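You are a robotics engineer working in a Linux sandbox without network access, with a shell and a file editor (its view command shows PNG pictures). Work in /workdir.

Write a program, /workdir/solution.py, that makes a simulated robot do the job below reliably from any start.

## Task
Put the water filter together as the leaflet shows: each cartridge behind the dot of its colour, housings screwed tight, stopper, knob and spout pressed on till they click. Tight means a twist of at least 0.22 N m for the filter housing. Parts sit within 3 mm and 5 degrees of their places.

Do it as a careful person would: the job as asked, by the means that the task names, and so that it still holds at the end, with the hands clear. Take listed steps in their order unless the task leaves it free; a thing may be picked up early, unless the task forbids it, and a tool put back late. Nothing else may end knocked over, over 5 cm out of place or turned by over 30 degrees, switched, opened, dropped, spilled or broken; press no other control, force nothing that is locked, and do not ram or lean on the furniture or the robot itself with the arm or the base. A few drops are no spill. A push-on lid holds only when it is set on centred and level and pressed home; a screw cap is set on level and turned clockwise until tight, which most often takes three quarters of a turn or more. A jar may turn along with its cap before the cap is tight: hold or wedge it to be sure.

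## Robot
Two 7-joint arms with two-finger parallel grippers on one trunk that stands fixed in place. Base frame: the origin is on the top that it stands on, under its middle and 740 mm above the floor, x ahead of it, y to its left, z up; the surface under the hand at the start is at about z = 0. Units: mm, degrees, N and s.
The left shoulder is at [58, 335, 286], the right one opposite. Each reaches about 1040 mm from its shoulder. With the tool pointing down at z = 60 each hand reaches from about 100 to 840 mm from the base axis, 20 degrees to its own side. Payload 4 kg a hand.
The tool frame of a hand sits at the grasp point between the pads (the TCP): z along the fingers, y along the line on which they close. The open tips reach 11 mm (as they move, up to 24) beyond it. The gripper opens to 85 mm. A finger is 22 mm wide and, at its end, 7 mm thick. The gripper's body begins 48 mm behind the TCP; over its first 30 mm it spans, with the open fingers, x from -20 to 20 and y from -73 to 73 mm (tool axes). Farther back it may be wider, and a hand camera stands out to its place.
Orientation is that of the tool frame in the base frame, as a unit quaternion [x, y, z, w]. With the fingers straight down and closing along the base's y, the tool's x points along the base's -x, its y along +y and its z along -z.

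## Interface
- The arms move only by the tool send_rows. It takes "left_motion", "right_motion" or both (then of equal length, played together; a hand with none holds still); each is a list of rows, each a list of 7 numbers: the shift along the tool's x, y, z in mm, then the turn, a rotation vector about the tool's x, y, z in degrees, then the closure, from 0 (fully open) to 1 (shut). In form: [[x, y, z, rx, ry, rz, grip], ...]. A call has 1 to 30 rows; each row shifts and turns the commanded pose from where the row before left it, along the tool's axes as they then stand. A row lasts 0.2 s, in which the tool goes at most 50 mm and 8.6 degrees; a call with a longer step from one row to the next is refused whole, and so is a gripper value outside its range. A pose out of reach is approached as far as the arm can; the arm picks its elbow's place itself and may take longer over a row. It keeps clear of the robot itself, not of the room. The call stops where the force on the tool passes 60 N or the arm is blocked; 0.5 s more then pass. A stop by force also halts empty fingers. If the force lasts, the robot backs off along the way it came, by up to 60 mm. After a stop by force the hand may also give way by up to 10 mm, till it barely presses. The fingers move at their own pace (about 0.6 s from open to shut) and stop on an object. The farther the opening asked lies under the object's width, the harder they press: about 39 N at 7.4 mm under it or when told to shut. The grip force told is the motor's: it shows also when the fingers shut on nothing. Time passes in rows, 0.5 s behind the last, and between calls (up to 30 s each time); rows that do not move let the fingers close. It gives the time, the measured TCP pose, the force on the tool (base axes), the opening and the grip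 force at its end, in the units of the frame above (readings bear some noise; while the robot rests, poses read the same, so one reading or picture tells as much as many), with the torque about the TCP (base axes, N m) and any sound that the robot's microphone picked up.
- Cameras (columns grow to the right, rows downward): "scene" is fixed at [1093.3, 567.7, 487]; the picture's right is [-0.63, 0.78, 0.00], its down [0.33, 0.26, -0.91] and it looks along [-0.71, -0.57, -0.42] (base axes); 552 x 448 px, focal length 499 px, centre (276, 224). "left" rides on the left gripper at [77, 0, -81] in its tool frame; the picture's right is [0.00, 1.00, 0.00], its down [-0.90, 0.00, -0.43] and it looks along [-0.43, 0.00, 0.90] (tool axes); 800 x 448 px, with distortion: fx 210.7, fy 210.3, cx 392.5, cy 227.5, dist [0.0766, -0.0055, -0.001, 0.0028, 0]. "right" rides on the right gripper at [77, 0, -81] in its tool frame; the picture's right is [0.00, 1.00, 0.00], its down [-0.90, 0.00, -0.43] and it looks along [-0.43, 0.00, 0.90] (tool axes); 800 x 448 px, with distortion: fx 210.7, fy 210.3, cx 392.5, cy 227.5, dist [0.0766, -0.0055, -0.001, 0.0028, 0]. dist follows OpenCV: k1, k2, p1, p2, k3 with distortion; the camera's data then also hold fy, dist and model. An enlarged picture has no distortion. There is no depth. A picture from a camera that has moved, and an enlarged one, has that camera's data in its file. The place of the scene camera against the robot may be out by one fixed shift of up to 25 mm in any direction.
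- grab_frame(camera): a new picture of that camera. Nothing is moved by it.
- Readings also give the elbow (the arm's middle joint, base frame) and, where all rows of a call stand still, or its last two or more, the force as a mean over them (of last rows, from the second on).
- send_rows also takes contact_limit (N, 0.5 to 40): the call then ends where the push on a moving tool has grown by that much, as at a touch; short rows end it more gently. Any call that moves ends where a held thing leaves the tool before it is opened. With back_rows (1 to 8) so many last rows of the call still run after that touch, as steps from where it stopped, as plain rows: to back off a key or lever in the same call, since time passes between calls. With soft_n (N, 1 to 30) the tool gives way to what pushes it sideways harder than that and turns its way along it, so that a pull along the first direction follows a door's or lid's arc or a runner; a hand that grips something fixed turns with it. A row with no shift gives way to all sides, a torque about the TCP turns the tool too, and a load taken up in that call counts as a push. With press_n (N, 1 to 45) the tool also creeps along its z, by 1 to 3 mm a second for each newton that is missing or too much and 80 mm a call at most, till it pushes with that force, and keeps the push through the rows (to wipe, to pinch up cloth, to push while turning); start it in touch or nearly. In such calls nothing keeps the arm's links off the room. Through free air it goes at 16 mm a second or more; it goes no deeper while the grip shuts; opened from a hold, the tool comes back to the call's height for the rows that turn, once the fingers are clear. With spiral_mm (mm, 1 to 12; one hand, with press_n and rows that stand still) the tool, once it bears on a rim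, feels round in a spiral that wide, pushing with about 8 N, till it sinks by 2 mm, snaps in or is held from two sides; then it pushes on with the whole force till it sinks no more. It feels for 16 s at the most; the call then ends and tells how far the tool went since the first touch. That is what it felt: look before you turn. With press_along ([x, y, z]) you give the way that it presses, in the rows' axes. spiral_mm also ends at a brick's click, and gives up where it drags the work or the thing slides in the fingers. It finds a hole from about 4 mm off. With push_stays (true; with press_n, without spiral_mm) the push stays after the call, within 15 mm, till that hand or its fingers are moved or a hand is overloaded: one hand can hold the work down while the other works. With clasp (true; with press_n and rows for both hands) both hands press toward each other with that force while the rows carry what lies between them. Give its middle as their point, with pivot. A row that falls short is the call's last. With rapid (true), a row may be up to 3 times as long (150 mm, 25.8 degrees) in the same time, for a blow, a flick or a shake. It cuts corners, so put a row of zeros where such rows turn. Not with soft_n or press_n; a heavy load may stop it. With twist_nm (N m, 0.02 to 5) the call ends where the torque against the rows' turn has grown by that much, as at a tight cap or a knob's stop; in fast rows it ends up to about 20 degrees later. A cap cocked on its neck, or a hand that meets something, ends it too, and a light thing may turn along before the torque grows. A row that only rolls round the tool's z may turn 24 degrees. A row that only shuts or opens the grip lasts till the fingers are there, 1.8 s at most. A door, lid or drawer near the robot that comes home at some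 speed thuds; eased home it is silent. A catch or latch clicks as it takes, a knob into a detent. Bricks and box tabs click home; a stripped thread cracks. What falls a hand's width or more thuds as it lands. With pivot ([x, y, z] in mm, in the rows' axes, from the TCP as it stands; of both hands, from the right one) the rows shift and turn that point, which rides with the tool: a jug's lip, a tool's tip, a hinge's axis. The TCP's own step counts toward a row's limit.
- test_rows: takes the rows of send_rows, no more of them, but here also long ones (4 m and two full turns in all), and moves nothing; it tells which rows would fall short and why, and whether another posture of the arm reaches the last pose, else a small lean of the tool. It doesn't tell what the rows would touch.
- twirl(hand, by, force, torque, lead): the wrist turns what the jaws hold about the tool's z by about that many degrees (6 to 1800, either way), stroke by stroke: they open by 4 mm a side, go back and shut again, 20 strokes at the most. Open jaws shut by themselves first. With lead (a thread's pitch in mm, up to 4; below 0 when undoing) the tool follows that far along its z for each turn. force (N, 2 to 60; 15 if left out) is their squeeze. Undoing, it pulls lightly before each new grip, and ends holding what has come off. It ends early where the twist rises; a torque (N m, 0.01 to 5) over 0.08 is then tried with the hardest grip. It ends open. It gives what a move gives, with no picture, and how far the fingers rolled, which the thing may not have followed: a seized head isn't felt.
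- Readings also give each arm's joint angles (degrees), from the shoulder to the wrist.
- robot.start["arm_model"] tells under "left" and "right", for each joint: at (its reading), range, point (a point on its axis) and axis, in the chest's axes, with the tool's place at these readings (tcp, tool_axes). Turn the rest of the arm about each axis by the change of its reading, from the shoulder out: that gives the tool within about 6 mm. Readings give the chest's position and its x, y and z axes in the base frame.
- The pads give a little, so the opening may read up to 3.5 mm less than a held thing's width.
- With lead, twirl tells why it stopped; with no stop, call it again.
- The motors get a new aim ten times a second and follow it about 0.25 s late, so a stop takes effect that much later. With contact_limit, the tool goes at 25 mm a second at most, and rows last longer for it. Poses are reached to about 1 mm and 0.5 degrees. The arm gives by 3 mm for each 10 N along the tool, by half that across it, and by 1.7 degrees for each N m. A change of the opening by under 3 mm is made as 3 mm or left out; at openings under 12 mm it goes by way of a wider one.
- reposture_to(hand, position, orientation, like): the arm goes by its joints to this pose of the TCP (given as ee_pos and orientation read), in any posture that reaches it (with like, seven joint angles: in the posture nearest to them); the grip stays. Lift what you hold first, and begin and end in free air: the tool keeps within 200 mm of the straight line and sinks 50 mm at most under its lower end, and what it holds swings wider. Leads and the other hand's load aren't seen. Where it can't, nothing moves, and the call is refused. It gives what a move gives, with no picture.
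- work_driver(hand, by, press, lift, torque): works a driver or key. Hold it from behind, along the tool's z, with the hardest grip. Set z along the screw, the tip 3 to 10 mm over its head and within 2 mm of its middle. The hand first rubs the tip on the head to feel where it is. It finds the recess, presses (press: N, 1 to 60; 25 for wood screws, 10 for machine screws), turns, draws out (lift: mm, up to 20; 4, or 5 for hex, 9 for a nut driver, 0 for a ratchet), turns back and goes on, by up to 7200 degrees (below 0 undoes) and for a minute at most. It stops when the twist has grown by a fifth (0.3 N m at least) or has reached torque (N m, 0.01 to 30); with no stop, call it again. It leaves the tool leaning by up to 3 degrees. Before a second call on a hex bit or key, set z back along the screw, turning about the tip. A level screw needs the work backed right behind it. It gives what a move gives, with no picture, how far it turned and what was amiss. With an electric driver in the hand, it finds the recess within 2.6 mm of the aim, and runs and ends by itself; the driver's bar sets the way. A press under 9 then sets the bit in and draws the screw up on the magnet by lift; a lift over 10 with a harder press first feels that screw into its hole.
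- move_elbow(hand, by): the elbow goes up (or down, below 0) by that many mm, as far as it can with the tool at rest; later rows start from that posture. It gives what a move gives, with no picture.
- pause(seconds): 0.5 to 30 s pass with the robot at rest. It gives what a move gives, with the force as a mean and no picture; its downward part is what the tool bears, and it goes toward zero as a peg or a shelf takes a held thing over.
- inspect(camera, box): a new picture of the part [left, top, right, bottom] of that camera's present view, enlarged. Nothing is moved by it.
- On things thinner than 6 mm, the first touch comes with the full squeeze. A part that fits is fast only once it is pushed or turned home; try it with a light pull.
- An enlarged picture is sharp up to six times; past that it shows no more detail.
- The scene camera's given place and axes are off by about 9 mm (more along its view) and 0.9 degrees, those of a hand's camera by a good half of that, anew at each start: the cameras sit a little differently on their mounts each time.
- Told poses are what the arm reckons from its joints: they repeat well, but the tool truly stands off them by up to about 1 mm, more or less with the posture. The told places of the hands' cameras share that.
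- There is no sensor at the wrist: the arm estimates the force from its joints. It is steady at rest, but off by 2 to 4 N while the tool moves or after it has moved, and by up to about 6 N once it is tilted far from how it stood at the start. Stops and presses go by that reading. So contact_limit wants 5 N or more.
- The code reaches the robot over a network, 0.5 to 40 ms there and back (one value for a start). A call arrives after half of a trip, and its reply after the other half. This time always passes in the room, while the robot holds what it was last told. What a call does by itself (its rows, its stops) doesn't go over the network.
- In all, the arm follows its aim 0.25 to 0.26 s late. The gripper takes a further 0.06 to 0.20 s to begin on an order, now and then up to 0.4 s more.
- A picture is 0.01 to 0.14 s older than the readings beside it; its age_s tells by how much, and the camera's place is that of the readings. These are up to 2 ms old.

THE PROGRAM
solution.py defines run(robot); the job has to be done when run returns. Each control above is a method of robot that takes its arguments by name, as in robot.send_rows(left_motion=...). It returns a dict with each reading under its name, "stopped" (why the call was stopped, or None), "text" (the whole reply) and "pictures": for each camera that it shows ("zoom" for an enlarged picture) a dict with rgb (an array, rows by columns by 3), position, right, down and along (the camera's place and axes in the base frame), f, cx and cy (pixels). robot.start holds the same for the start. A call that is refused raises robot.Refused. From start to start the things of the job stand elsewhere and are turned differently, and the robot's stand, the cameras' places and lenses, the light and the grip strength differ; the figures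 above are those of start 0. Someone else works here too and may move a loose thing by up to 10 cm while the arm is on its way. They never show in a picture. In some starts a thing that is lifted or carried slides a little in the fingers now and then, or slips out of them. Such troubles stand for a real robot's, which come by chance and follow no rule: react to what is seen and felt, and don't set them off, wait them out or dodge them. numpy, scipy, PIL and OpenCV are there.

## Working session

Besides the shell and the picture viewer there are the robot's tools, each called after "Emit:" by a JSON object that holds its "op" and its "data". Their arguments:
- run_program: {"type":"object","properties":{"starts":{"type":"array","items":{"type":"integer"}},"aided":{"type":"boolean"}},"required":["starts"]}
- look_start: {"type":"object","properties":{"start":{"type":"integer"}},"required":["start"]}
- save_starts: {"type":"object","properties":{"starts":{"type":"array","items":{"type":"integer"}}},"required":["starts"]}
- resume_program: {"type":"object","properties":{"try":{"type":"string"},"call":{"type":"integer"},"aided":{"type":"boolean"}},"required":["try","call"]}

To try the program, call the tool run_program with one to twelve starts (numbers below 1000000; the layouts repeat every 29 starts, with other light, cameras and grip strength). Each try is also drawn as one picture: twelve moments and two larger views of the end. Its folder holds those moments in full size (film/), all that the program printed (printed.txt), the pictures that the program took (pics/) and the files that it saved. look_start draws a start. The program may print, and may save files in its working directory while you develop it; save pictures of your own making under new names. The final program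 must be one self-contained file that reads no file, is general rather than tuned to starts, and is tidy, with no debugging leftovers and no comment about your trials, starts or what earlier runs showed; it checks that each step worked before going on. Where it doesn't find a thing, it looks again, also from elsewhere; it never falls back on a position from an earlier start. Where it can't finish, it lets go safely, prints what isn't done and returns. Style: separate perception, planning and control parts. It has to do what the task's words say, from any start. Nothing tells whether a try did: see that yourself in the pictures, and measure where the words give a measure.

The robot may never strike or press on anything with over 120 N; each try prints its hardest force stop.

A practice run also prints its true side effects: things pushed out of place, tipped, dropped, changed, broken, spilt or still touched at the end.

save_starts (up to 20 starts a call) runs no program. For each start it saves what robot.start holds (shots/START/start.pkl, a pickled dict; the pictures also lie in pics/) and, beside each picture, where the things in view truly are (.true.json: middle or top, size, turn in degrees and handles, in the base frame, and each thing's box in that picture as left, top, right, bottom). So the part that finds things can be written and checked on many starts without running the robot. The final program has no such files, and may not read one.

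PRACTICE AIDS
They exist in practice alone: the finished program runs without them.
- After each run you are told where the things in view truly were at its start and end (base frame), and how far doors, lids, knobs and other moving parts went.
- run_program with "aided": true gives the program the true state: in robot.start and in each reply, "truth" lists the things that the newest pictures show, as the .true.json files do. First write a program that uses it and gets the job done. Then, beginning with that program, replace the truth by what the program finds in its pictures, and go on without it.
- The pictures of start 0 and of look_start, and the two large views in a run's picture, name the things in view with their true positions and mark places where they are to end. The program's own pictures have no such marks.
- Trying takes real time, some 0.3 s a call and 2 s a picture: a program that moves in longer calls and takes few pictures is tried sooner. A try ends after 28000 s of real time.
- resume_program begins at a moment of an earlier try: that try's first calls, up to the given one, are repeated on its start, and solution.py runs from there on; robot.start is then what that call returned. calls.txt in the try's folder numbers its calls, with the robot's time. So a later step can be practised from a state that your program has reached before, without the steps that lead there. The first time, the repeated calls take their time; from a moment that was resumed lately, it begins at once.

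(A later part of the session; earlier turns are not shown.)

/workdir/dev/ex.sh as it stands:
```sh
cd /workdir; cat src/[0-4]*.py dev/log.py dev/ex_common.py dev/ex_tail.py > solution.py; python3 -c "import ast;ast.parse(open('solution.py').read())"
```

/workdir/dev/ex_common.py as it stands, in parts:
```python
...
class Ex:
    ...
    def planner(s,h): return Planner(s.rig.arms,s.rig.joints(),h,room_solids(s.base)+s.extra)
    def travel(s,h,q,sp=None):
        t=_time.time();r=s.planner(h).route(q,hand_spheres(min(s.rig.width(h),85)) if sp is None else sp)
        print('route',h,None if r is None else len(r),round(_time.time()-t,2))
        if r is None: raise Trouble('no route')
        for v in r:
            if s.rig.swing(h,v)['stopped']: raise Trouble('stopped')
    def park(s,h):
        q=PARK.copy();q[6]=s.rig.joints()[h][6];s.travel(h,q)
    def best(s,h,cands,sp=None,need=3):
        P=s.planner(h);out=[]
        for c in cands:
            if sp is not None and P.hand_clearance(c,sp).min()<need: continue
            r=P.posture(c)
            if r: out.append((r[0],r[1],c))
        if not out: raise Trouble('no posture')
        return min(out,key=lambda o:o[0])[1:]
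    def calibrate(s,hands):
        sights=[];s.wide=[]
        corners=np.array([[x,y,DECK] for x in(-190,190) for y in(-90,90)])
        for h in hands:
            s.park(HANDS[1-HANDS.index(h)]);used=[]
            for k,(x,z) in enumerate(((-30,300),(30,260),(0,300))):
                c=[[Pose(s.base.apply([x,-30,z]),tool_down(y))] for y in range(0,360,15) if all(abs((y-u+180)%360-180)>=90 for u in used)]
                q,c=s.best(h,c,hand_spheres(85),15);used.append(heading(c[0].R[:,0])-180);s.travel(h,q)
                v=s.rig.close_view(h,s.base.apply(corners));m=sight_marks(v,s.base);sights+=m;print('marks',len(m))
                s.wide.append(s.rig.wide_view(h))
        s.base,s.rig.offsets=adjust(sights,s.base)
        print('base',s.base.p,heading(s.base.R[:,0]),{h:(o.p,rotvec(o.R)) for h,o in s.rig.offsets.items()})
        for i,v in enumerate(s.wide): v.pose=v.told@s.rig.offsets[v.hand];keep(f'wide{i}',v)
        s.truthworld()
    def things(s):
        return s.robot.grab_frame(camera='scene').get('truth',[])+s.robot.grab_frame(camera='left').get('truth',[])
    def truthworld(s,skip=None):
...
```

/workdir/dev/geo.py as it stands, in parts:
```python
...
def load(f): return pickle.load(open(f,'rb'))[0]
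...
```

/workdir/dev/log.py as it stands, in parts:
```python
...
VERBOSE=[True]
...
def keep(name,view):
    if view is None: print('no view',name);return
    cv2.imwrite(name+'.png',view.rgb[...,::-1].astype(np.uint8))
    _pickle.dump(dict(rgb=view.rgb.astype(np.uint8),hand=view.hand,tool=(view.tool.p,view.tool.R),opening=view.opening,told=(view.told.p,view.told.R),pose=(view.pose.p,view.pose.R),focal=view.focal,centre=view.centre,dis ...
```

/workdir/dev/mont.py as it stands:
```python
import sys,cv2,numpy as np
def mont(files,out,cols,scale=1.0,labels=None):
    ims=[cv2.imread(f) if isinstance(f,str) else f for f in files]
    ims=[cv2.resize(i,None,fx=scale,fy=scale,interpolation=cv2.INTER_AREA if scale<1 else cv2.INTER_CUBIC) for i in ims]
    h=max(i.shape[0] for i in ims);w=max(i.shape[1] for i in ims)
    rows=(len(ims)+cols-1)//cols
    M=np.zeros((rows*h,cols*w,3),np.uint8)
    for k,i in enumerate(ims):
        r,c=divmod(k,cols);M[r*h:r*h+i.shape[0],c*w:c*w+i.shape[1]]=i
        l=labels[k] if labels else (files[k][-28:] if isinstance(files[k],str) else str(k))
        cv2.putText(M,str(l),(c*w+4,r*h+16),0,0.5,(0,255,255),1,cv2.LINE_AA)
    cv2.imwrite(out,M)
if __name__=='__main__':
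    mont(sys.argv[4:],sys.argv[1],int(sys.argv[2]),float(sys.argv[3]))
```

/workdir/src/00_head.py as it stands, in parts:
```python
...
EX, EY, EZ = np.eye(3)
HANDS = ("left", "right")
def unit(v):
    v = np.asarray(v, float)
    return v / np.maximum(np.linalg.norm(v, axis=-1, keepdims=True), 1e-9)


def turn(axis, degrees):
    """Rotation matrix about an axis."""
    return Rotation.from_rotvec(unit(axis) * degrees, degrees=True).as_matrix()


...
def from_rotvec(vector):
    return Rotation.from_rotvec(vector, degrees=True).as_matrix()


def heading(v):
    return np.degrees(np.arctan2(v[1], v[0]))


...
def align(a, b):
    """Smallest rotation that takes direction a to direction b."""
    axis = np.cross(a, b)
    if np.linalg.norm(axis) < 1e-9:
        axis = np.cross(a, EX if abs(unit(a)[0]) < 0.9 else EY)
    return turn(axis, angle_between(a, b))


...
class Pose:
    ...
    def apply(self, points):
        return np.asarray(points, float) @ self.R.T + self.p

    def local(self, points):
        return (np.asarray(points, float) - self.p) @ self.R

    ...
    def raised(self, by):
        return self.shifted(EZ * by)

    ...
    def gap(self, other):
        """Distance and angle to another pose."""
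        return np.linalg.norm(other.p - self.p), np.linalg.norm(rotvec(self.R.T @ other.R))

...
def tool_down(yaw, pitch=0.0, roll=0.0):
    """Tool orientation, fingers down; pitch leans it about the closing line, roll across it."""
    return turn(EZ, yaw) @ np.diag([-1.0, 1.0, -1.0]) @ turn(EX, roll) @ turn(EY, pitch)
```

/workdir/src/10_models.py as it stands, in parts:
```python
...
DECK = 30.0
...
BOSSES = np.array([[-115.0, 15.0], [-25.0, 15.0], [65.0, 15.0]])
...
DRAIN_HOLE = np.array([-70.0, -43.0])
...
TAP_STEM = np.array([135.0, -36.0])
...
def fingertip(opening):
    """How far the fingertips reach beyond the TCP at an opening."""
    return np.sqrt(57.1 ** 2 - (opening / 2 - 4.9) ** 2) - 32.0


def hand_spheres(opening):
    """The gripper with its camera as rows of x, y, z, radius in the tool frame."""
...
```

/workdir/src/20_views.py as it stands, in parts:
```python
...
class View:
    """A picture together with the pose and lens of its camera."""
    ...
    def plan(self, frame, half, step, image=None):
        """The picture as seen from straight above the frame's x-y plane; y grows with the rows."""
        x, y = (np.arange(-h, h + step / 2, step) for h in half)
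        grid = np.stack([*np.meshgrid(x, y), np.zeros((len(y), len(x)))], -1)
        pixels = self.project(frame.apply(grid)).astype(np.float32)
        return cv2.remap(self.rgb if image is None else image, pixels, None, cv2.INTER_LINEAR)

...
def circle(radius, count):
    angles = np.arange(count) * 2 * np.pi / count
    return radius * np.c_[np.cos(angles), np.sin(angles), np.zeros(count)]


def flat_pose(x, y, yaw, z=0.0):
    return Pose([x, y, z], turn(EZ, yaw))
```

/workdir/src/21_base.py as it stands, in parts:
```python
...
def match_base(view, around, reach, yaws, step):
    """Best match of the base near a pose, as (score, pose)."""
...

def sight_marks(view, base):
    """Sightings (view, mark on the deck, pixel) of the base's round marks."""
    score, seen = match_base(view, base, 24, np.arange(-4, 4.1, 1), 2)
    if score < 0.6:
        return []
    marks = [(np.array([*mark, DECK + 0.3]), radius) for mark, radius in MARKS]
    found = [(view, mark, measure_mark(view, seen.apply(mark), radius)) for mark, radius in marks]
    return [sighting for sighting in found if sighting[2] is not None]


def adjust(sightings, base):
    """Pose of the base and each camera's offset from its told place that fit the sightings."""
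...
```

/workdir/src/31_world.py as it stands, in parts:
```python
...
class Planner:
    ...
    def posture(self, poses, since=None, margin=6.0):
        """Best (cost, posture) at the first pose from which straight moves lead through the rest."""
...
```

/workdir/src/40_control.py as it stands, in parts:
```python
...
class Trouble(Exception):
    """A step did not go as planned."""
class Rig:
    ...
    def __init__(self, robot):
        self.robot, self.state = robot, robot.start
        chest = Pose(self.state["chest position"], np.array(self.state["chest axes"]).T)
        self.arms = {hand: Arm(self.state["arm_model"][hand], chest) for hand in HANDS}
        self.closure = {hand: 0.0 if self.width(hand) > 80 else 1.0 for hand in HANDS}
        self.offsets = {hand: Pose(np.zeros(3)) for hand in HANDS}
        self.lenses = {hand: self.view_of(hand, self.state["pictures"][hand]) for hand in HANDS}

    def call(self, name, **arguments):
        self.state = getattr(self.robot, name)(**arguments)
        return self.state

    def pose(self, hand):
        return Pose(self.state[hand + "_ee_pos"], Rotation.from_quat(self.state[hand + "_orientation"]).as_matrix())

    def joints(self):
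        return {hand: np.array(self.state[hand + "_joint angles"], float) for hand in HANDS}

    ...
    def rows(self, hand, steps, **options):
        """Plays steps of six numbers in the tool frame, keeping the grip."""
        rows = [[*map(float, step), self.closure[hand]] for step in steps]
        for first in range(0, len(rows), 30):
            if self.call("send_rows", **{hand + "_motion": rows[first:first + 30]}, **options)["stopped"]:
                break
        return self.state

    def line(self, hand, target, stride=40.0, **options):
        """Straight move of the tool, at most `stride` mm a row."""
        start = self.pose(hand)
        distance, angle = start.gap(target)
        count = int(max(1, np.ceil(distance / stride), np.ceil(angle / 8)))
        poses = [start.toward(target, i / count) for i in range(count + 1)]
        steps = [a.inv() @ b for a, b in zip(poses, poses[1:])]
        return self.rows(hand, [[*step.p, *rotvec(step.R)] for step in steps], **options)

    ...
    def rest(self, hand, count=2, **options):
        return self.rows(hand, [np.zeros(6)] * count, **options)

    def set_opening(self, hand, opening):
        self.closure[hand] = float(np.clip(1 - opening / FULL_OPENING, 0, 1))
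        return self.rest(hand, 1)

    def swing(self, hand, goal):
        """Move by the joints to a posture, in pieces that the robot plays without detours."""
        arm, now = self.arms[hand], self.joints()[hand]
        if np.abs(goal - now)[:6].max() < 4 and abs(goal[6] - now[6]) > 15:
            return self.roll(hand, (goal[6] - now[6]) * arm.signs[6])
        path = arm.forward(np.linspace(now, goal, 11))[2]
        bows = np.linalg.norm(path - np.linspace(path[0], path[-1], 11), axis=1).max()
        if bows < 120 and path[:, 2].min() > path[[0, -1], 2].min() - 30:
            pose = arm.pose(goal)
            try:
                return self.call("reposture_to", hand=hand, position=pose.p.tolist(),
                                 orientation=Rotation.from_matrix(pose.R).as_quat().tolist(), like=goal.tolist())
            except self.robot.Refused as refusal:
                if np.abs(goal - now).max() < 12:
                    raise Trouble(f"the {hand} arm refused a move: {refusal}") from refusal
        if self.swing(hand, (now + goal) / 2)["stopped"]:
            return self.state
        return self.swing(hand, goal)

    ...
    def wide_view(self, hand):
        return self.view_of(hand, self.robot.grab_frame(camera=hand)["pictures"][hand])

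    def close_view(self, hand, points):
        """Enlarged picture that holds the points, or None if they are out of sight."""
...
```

```bash
cd /workdir/dev; cat > lib.py <<'E'
import glob,pickle,sys,numpy as np,cv2
_src=''.join(open(f).read() for f in sorted(glob.glob('/workdir/src/[0-9]*.py')))
import types,linecache
_m=types.ModuleType('sol');sys.modules['sol']=_m
open('/workdir/dev/_sol.py','w').write(_src)
exec(compile(_src,'/workdir/dev/_sol.py','exec'),_m.__dict__)
globals().update({k:v for k,v in _m.__dict__.items() if not k.startswith('__')})
from mont import mont
np.set_printoptions(precision=2,suppress=True,linewidth=170)
def loadv(f,off=None):
    d=pickle.load(open(f if f.endswith('.pkl') else f+'.pkl','rb'));R=d['told'][1]
    pic=dict(rgb=d['rgb'],position=d['told'][0],right=R[:,0],down=R[:,1],along=R[:,2],f=d['focal'][0],fy=d['focal'][1],cx=d['centre'][0],cy=d['centre'][1],dist=d['dist'])
    v=View(pic,d['hand'],Pose(*d['tool']),d['opening'],Pose(np.zeros(3)))
    v.pose=Pose(*d['pose']) if off is None else v.told@off
    return v
def bgr(a,g=.8): return (255*(np.clip(a,0,255)/255.)**g)[...,::-1].astype(np.uint8).copy()
def sideplan(v,pose,xr,zr,res,step=10):
    """plane through the axis of pose facing the camera, with grid"""
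    z=pose.z;x=unit(np.cross(z,v.pose.p-pose.p));return gridplan(v,Pose(pose.p,np.c_[x,z,np.cross(x,z)]),xr,zr,res,step)
def gridplan(v,F,xr,zr,res,step=10):
    c=F@Pose([np.mean(xr),np.mean(zr),0]);im=bgr(v.plan(c,((xr[1]-xr[0])/2,(zr[1]-zr[0])/2),res))[::-1].copy()
    for a in range(int(np.ceil(xr[0]/step))*step,xr[1],step):
        for b in range(int(np.ceil(zr[0]/step))*step,zr[1],step):
            cv2.circle(im,(int(round((a-xr[0])/res)),int(round((zr[1]-b)/res))),1,(0,0,255) if a==0 or b==0 else (0,255,0),-1)
    return im
E
cat > t1.py <<'E'
from lib import *
D='../runs/007_start6/';E='../runs/007_start10/'
mont([bgr(loadv(f).rgb) for f in [D+'knob0',D+'stop0',D+'spout0',D+'ring1',D+'cart0',D+'hous0',D+'lie1',E+'spout1',E+'lie0',D+'mast',D+'open30',D+'open0']],'o/a.png',3,.7)
E
python3 t1.py
```

```text
(no output)
```

View /workdir/dev/o/a.png

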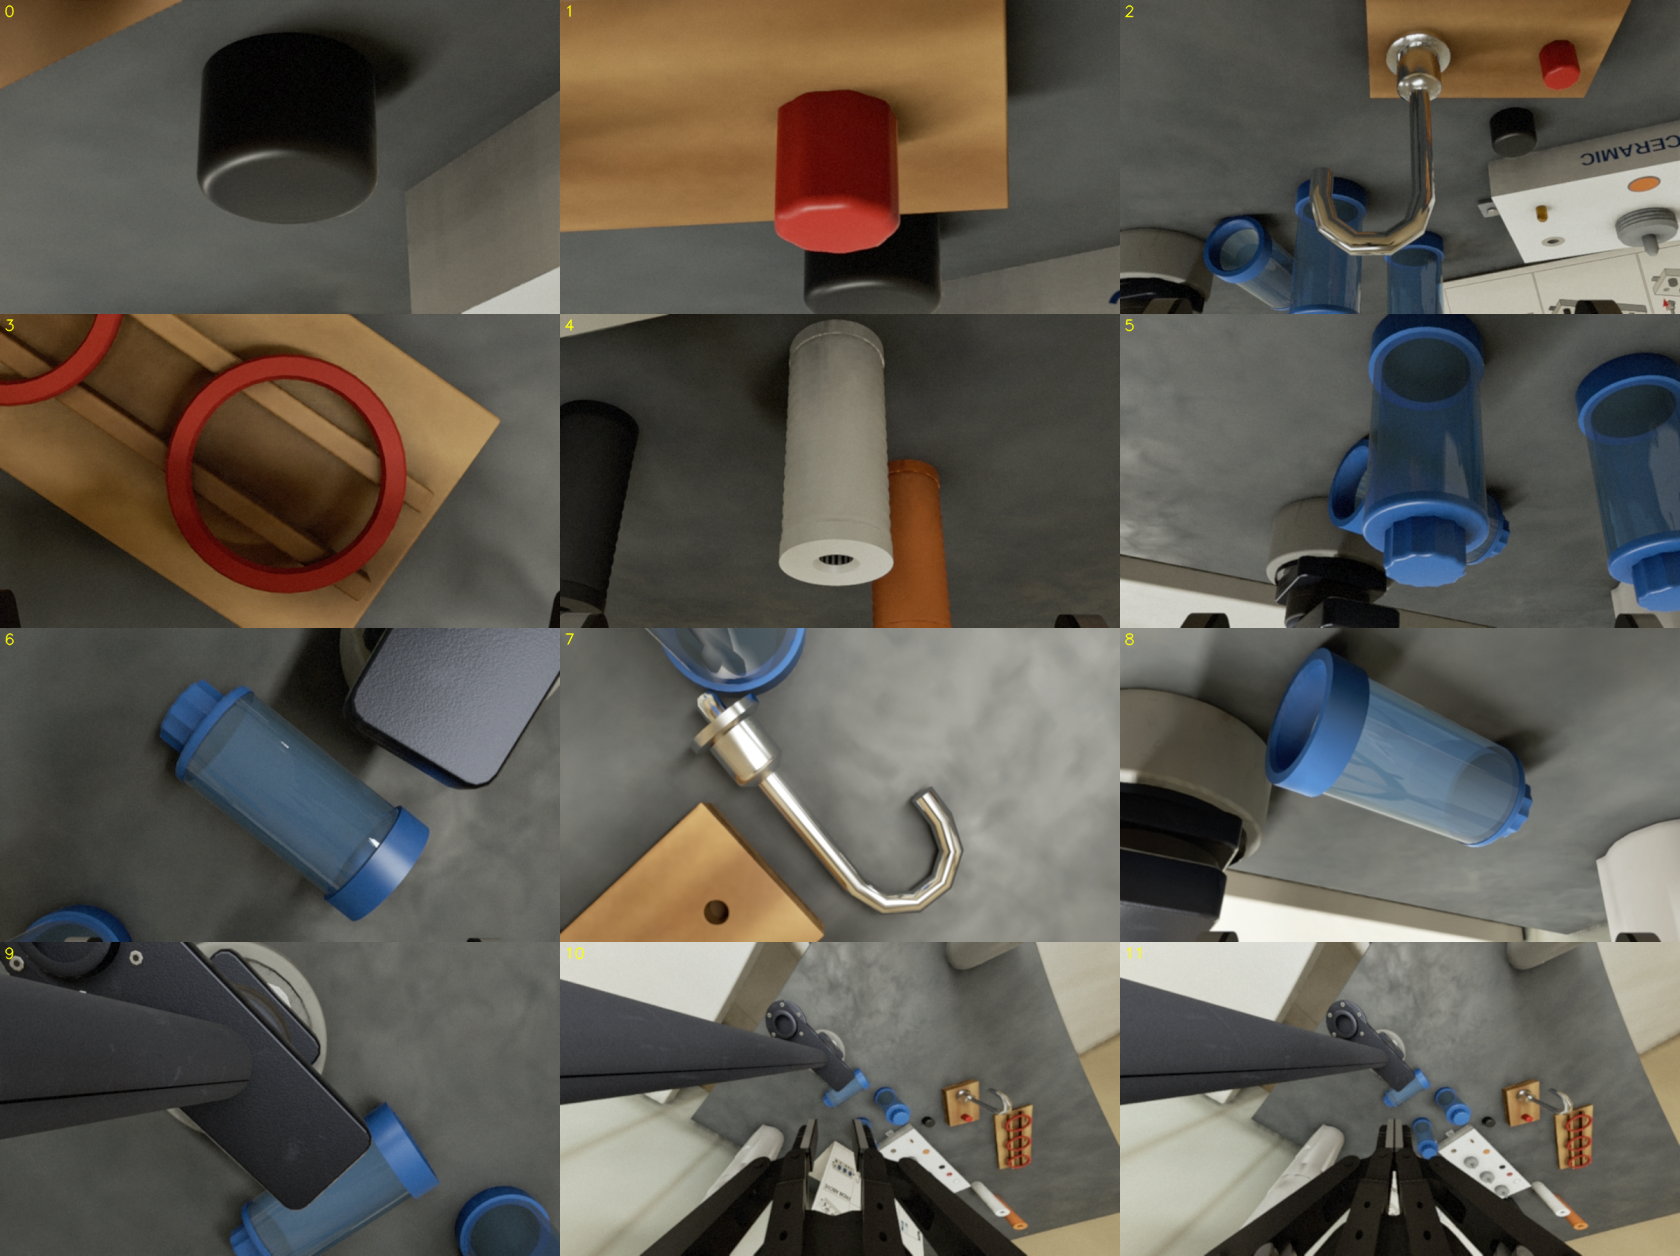

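```bash
cd /workdir/dev; cat > t1.py <<'E'
from lib import *
D='../runs/007_start6/';E='../runs/007_start10/'
x=np.load('cal6.npy');off=Pose(x[:3],from_rotvec(x[3:]))
ims=[]
ax=turn(EZ,-98)@np.array([np.sin(np.radians(91)),0,np.cos(np.radians(91))])
H=Pose(np.array([103,-29,27])-62*ax,align(EZ,ax))
ims.append(sideplan(loadv(D+'lie1',off),H,(-40,40),(-10,135),.2))
v=loadv(E+'spout1');print(v.pose.p)
ims.append(gridplan(v,flat_pose(299,159,175,9),(-45,45),(-72,73),.2))
ims.append(sideplan(loadv(D+'spout0',off),Pose([332.7,175.4,11]),(-30,60),(-10,135),.2))
ims.append(gridplan(loadv(D+'mast',off),flat_pose(0,0,-90,90),(-80,80),(-140,150),.4))
mont(ims,'o/a.png',4,1)
E
python3 t1.py
```

```text
[307.63 159.59 253.96]
```

View /workdir/dev/o/a.png

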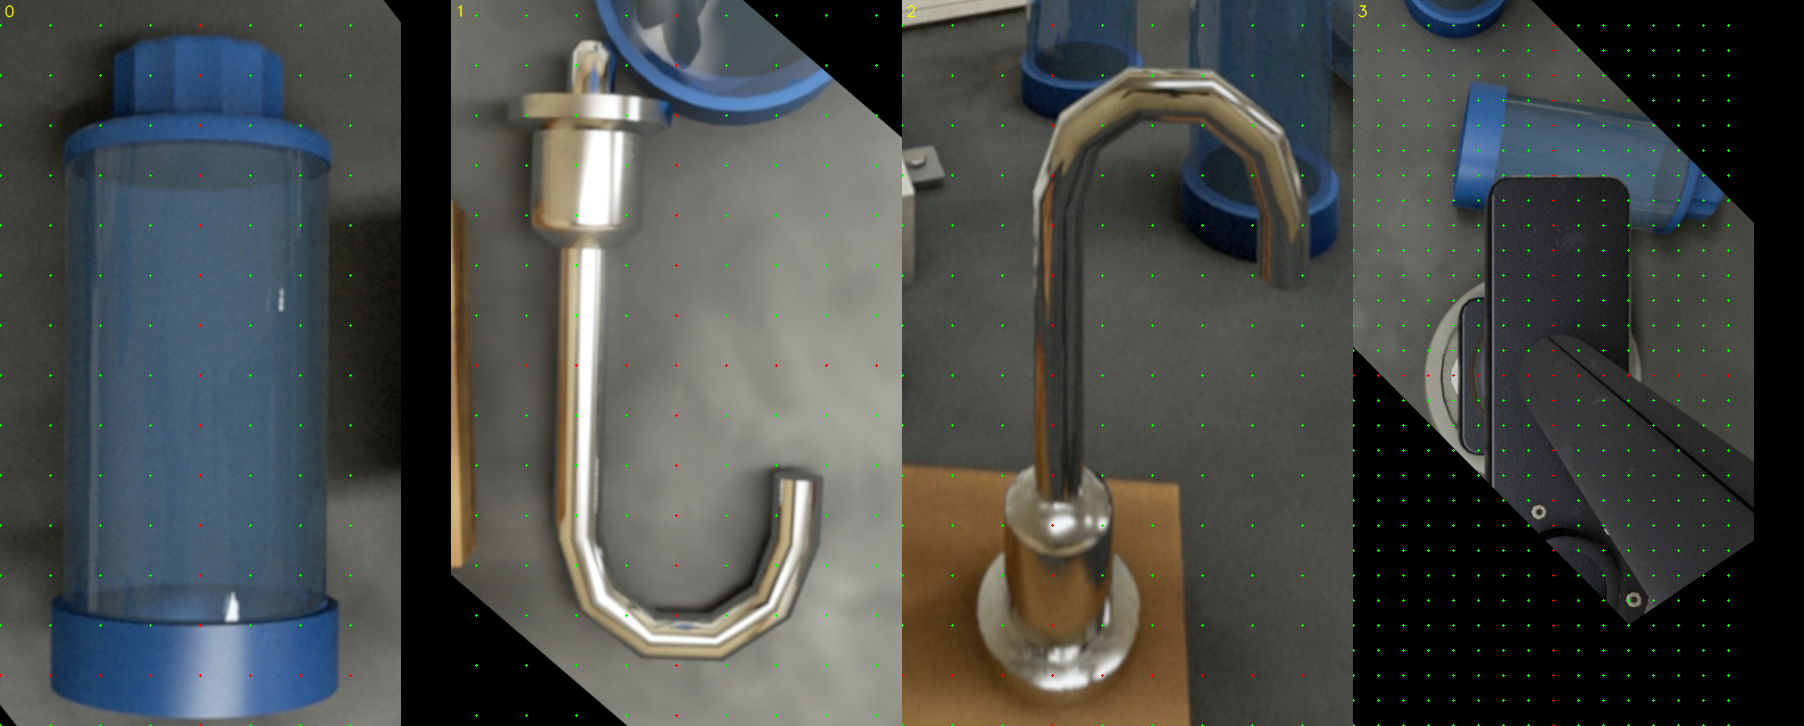

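```bash
cd /workdir; python3 - <<'E'
import re
p='src/40_control.py';s=open(p).read()
s=s.replace('''        self.offsets = {hand''','''        self.aim = {hand: self.pose(hand) for hand in HANDS}
        self.offsets = {hand''')
s=s.replace('''    def call(self, name, **arguments):
        self.state = getattr(self.robot, name)(**arguments)
        return self.state
''','''    def call(self, name, **arguments):
        self.state = getattr(self.robot, name)(**arguments)
        return self.state

    def expect(self, hand, aim):
        """Notes the commanded pose; where the robot ended the move by itself, that is the measured one."""
        distance, angle = aim.gap(self.pose(hand)) if aim else (np.inf, np.inf)
        self.aim[hand] = aim if not self.state["stopped"] and distance < 20 and angle < 6 else self.pose(hand)
''')
s=s.replace('''        rows = [[*map(float, step), self.closure[hand]] for step in steps]
        for first in range(0, len(rows), 30):
            if self.call("send_rows", **{hand + "_motion": rows[first:first + 30]}, **options)["stopped"]:
                break
''','''        for first in range(0, len(steps), 30):
            batch, aim = np.array(steps[first:first + 30], float), self.aim[hand]
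            for step in batch:
                aim = aim @ Pose(step[:3], from_rotvec(step[3:]))
            self.call("send_rows", **{hand + "_motion": [[*step, self.closure[hand]] for step in batch.tolist()]},
                      **options)
            self.expect(hand, None if {"press_n", "soft_n"} & set(options) else aim)
            if self.state["stopped"]:
                break
''')
s=s.replace("        start = self.pose(hand)\n        distance, angle = start.gap(target)","        start = self.aim[hand]\n        distance, angle = start.gap(target)")
s=s.replace('''                return self.call("reposture_to", hand=hand, position=pose.p.tolist(),
                                 orientation=Rotation.from_matrix(pose.R).as_quat().tolist(), like=goal.tolist())
''','''                self.call("reposture_to", hand=hand, position=pose.p.tolist(),
                          orientation=Rotation.from_matrix(pose.R).as_quat().tolist(), like=goal.tolist())
                self.expect(hand, pose)
                return self.state
''')
open(p,'w').write(s)
p='dev/ex_common.py';s=open(p).read()
a=s.index('            for k,(x,z) in');b=s.index('        s.base,s.rig.offsets=adjust')
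s=s[:a]+'''            for leg in ([(0,300),(-110,280),(-40,175),(110,175)],[(0,300),(40,175)]):
                c=[[Pose(s.base.apply([x,-60,z]),tool_down(y)) for x,z in leg] for y in range(0,360,15) if all(abs((y-u+180)%360-180)>=135 for u in used)]
                q,c=s.best(h,c,hand_spheres(85),10);used.append(heading(c[0].R[:,0])-180);s.travel(h,q)
                for P in c:
                    s.rig.line(h,P)
                    v=s.rig.close_view(h,s.base.apply(corners));m=sight_marks(v,s.base,P.p[2]>200);sights+=m;print('marks',len(m),end=' ')
                    s.base,s.rig.offsets=adjust(sights,s.base)
                    if P.p[2]>200: s.wide.append(s.rig.wide_view(h))
'''+s[b:]
s=s.replace("        print('route',h,None if r is None else len(r),round(_time.time()-t,2))\n","        if _time.time()-t>1: print('route',h,None if r is None else len(r),round(_time.time()-t,2))\n")
s+='''
    def tell(s,name):
        print('TRUTH',name,[(np.round(s.base.local(t['centre']),0).tolist(),t['tilt'],t['yaw']) for t in s.things()[::-1] if t['name']==name][:3])
    def arm_for(s,picks,places):
        for h in (getattr(s,'h','left'),*HANDS):
            P=s.planner(h);P.stranger=P.stranger[:1]
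            if any(P.posture(c) for c in picks[::2]) and any(P.posture(c) for c in places[::2]):
                if h!=getattr(s,'h','left'):
                    s.park(HANDS[1-HANDS.index(h)])
                s.h=h;return h
        raise Trouble('no arm')
    def pick(s,t,foot,tipz,wid,target,hover,lift=60,close=0,pre=12,yaws=range(0,360,15),pyaws=range(0,360,15),off=0):
        """tipz: fingertip height above part foot"""
        s.truthworld(np.array(t['centre']));V=VERBOSE[0];VERBOSE[0]=False
        hz=tipz+fingertip(wid)
        G=lambda P,y:Pose(np.array(P)+[0,0,hz],tool_down(y))@Pose([0,off,0])
        picks=[[G(foot,y).raised(lift),G(foot,y)] for y in yaws]
        places=[[G(target,y).raised(hover),G(target,y)] for y in pyaws]
        h=s.arm_for(picks,places)
        q,c=s.best(h,picks,hand_spheres(min(wid+pre,85)),1);s.rig.set_opening(h,wid+pre);s.travel(h,q)
        s.rig.line(h,c[1].raised(8));VERBOSE[0]=V;s.rig.line(h,c[1],4);s.rig.set_opening(h,close);s.rig.rest(h)
        s.rig.line(h,c[1].raised(15),5);VERBOSE[0]=False;s.rig.line(h,c[0],25)
        q,c=s.best(h,places,hand_spheres(wid+6),0.5)
        s.travel(h,q,np.vstack([hand_spheres(wid),[[0,0,hz-30,30]]]));s.rig.line(h,c[0]);VERBOSE[0]=V
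        s.rig.rest(h)
        return h,c[1]
    def snap(s,h,name,P,r): keep(name,s.rig.close_view(h,np.array(P)+r*np.r_[np.eye(3),-np.eye(3)]))
'''
open(p,'w').write(s)
p='src/21_base.py';s=open(p).read()
s=s.replace('''def sight_marks(view, base):
    """Sightings (view, mark on the deck, pixel) of the base's round marks."""
    score, seen = match_base(view, base, 24, np.arange(-4, 4.1, 1), 2)
''','''def sight_marks(view, base, search):
    """Sightings (view, mark on the deck, pixel) of the base's round marks."""
    score, seen = match_base(view, base, 24, np.arange(-4, 4.1, 1), 2) if search else (1, base)
''')
open(p,'w').write(s)
E
cat > dev/ex_tail.py <<'E'
def run(robot):
    e=Ex(robot);VERBOSE[0]=False;rig=e.rig
    e.calibrate(['right','left']);VERBOSE[0]=True
    B=e.base
    for n,tg,foot,tipz,wid,dz,eng in[('tap knob',TAP_STEM,0,6,29,0,11),('drain stopper',DRAIN_HOLE,11,15,18,-11,11)]:
        print('=====',n);t=e.T[n][0]
        h,S=e.pick(t,[*t['centre'][:2],foot],tipz,wid,B.apply([*tg,DECK+dz]),45)
        print('seat',S.p);e.tell(n);e.snap(h,n[-4:]+'_held',rig.pose(h).p-[0,0,30],45)
        rig.line(h,S.raised(eng+4),10)
        rig.line(h,S.raised(-2),2,contact_limit=8);e.tell(n)
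        rig.rest(h,6,press_n=15);rig.rest(h,6,press_n=30);rig.rest(h,6,press_n=45);e.tell(n)
        rig.set_opening(h,wid+10);rig.line(h,S.raised(60));e.tell(n);e.snap(h,n[-4:]+'_done',B.apply([*tg,40]),30)
    rings=list(e.T['sealing ring'])
    for i,(t,close) in enumerate(zip(rings,(54,51,0))):
        print('===== ring',close)
        h,S=e.pick(t,[*t['centre'][:2],17],-1.5 if close else -2,56,B.apply([*BOSSES[i],DECK+3]),55,close=close,pre=10,yaws=[t['yaw'],t['yaw']+180])
        print('seat',S.p);e.tell('sealing ring');e.snap(h,f'ring{i}_held',rig.pose(h).p-[0,0,35],50)
        rig.line(h,S.raised(16),10);rig.line(h,S,2,contact_limit=6)
        rig.set_opening(h,66);rig.line(h,S.raised(70));e.tell('sealing ring');e.snap(h,f'ring{i}_done',B.apply([*BOSSES[i],40]),40)
E
sh dev/ex.sh
cat > dev/pr.sh <<'E'
cd /workdir; for d in $(ls -d runs/* | tail -${1:-1}); do echo "## $d"; cut -c1-${2:-260} $d/printed.txt; done
E
```

```text
(no output)
```

Emit:
{"op": "run_program", "data": {"starts": [17], "aided": true}}

```text
start 17: the program crashed; ended at 119 s after 110 calls; force stops 0; side effects: none; picture: runs/008_start17/film.png
truly, at the start (base frame, mm): sealing ring middle [390.0, 407.0, 19.0], turned -142.0 degrees; white cartridge middle [488.0, 344.0, 44.0], turned -126.0 degrees; sealing ring middle [328.0, 359.0, 19.0], turned -142.0 degrees; black cartridge middle [563.0, 264.0, 44.0], turned -113.0 degrees; sealing ring middle [266.0, 311.0, 19.0], turned -142.0 degrees; orange cartridge middle [507.0, 431.0, 44.0], turned 177.0 degrees; filter housing middle [115.0, -13.0, 62.0], turned -142.0 degrees; filter housing middle [239.0, -78.0, 62.0], turned -143.0 degrees; filter housing middle [91.0, -119.0, 62.0], turned -158.0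 degrees; filter spout middle [114.0, 100.0, 73.0], turned -118.0 degrees; drain stopper middle [155.0, 177.0, 25.0], turned -118.0 degrees; tap knob middle [344.0, 238.0, 11.0], turned 11.0 degrees; filter leaflet middle [456.0, -142.0, 133.0], turned -145.0 degrees; small block middle [139.0, 146.0, 11.0], turned -118.0 degrees; ribbed board middle [328.0, 359.0, 9.0], turned -142.0 degrees
truly, at the end (base frame, mm): sealing ring middle [390.0, 407.0, 19.0], turned -142.0 degrees; white cartridge middle [488.0, 344.0, 44.0], turned -126.0 degrees; sealing ring middle [328.0, 359.0, 19.0], turned -142.0 degrees; black cartridge middle [563.0, 264.0, 44.0], turned -113.0 degrees; sealing ring middle [266.0, 311.0, 19.0], turned -142.0 degrees; orange cartridge middle [507.0, 431.0, 44.0], turned 177.0 degrees; filter housing middle [115.0, -13.0, 62.0], turned -142.0 degrees; filter housing middle [239.0, -78.0, 62.0], turned -143.0 degrees; filter housing middle [91.0, -119.0, 62.0], turned -158.0 degrees; filter spout middle [114.0, 100.0, 73.0], turned -118.0 degrees; drain stopper middle [397.0, 197.0, 34.0], turned -148.0 degrees; tap knob middle [257.0, 47.0, 41.0], turned -20.0 degrees
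, 41.0], 0, -20.0), ([135.0, -36.0, 41.0], 0, -20.0)]
===== drain stopper
  87 send r [154.6, 176.9, 50.7] F[0.5, -0.9, 2.3] Mz0.08 w30.7/0.1   
  88 send r [154.5, 176.9, 50.8] F[0.3, -0.9, 2.7] Mz0.09 w17.7/37.7   
  89 send r [154.5, 176.9, 50.8] F[0.4, -0.9, 2.7] Mz0.09 w17.7/37.7   
  90 send r [155.0, 177.2, 66.3] F[1.8, 1.6, -0.5] Mz-0.02 w17.7/37.9   
route right 3 2.07
  103 send r [397.7, 197.0, 103.8] F[-0.1, 0.8, 0.5] Mz0.16 w17.1/37.8   
seat [397.54 196.99  58.97]
TRUTH drain stopper [([-70.0, -43.0, 76.0], 0, -148.0), ([-70.0, -43.0, 76.0], 0, -148.0)]
  104 send r [397.9, 197.1, 73.8] F[0.6, 0.1, 1.3] Mz0.14 w17.1/37.4   
  106 send r [397.2, 196.9, 62.4] F[1.4, 1.3, 2.8] Mz0.11 w17.1/38.3 {'contact_limit': 8} stopped in row 9 (right hand): the force on the tool changed by as much as was asked; the commanded pose now l 
TRUTH drain stopper [([-70.0, -43.0, 35.0], 0, -148.0), ([-70.0, -43.0, 35.0], 0, -148.0)]
  108 send r [397.2, 197.3, 62.2] F[-1.4, -3.2, 14.6] Mz0.11 w17.1/38.2 {'press_n': 15}  
  110 send r [397.0, 196.9, 60.9] F[-5.4, -10.1, 29.7] Mz0.08 w17.1/38.6 {'press_n': 30}  {'heard': 'snap'}
  112 send r [398.5, 199.2, 54.4] F[-7.3, -13.3, 45.7] Mz0.1 w17.7/37.7 {'press_n': 45}  
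TRUTH drain stopper [([-70.0, -43.0, 34.0], 0, -148.0), ([-70.0, -43.0, 34.0], 0, -148.0)]
  113 send r [398.5, 199.1, 54.3] F[1.7, 1.0, 1.7] Mz0.08 w28.4/0.1   
  114 send r [396.5, 194.7, 89.3] F[0.7, 0.3, -0.1] Mz0.1 w28.4/0.0   
TRUTH drain stopper [([-70.0, -43.0, 34.0], 0, -148.0), ([-70.0, -43.0, 34.0], 0, -148.0)]
===== ring 54
Traceback (most recent call last):
  File "solution.py", line 832, in run
    h,S=e.pick(t,[*t['centre'][:2],17],-1.5 if close else -2,56,B.apply([*BOSSES[i],DECK+3]),55,close=close,pre=10,yaws=[t['yaw'],t['yaw']+180])
        ~~~~~~^^^^^^^^^^^^^^^^^^^^^^^^^^^^^^^^^^^^^^^^^^^^^^^^^^^^^^^^^^^^^^^^^^^^^^^^^^^^^^^^^^^^^^^^^^^^^^^^^^^^^^^^^^^^^^^^^^^^^^^^^^^^^^^^^^
  File "solution.py", line 809, in pick
    q,c=s.best(h,picks,hand_spheres(min(wid+pre,85)),1);s.rig.set_opening(h,wid+pre);s.travel(h,q)
        ~~~~~~^^^^^^^^^^^^^^^^^^^^^^^^^^^^^^^^^^^^^^^^^
  File "solution.py", line 753, in best
    if not out: raise Trouble('no posture')
                ^^^^^^^^^^^^^^^^^^^^^^^^^^^
<run_path>.Trouble: no posture
```

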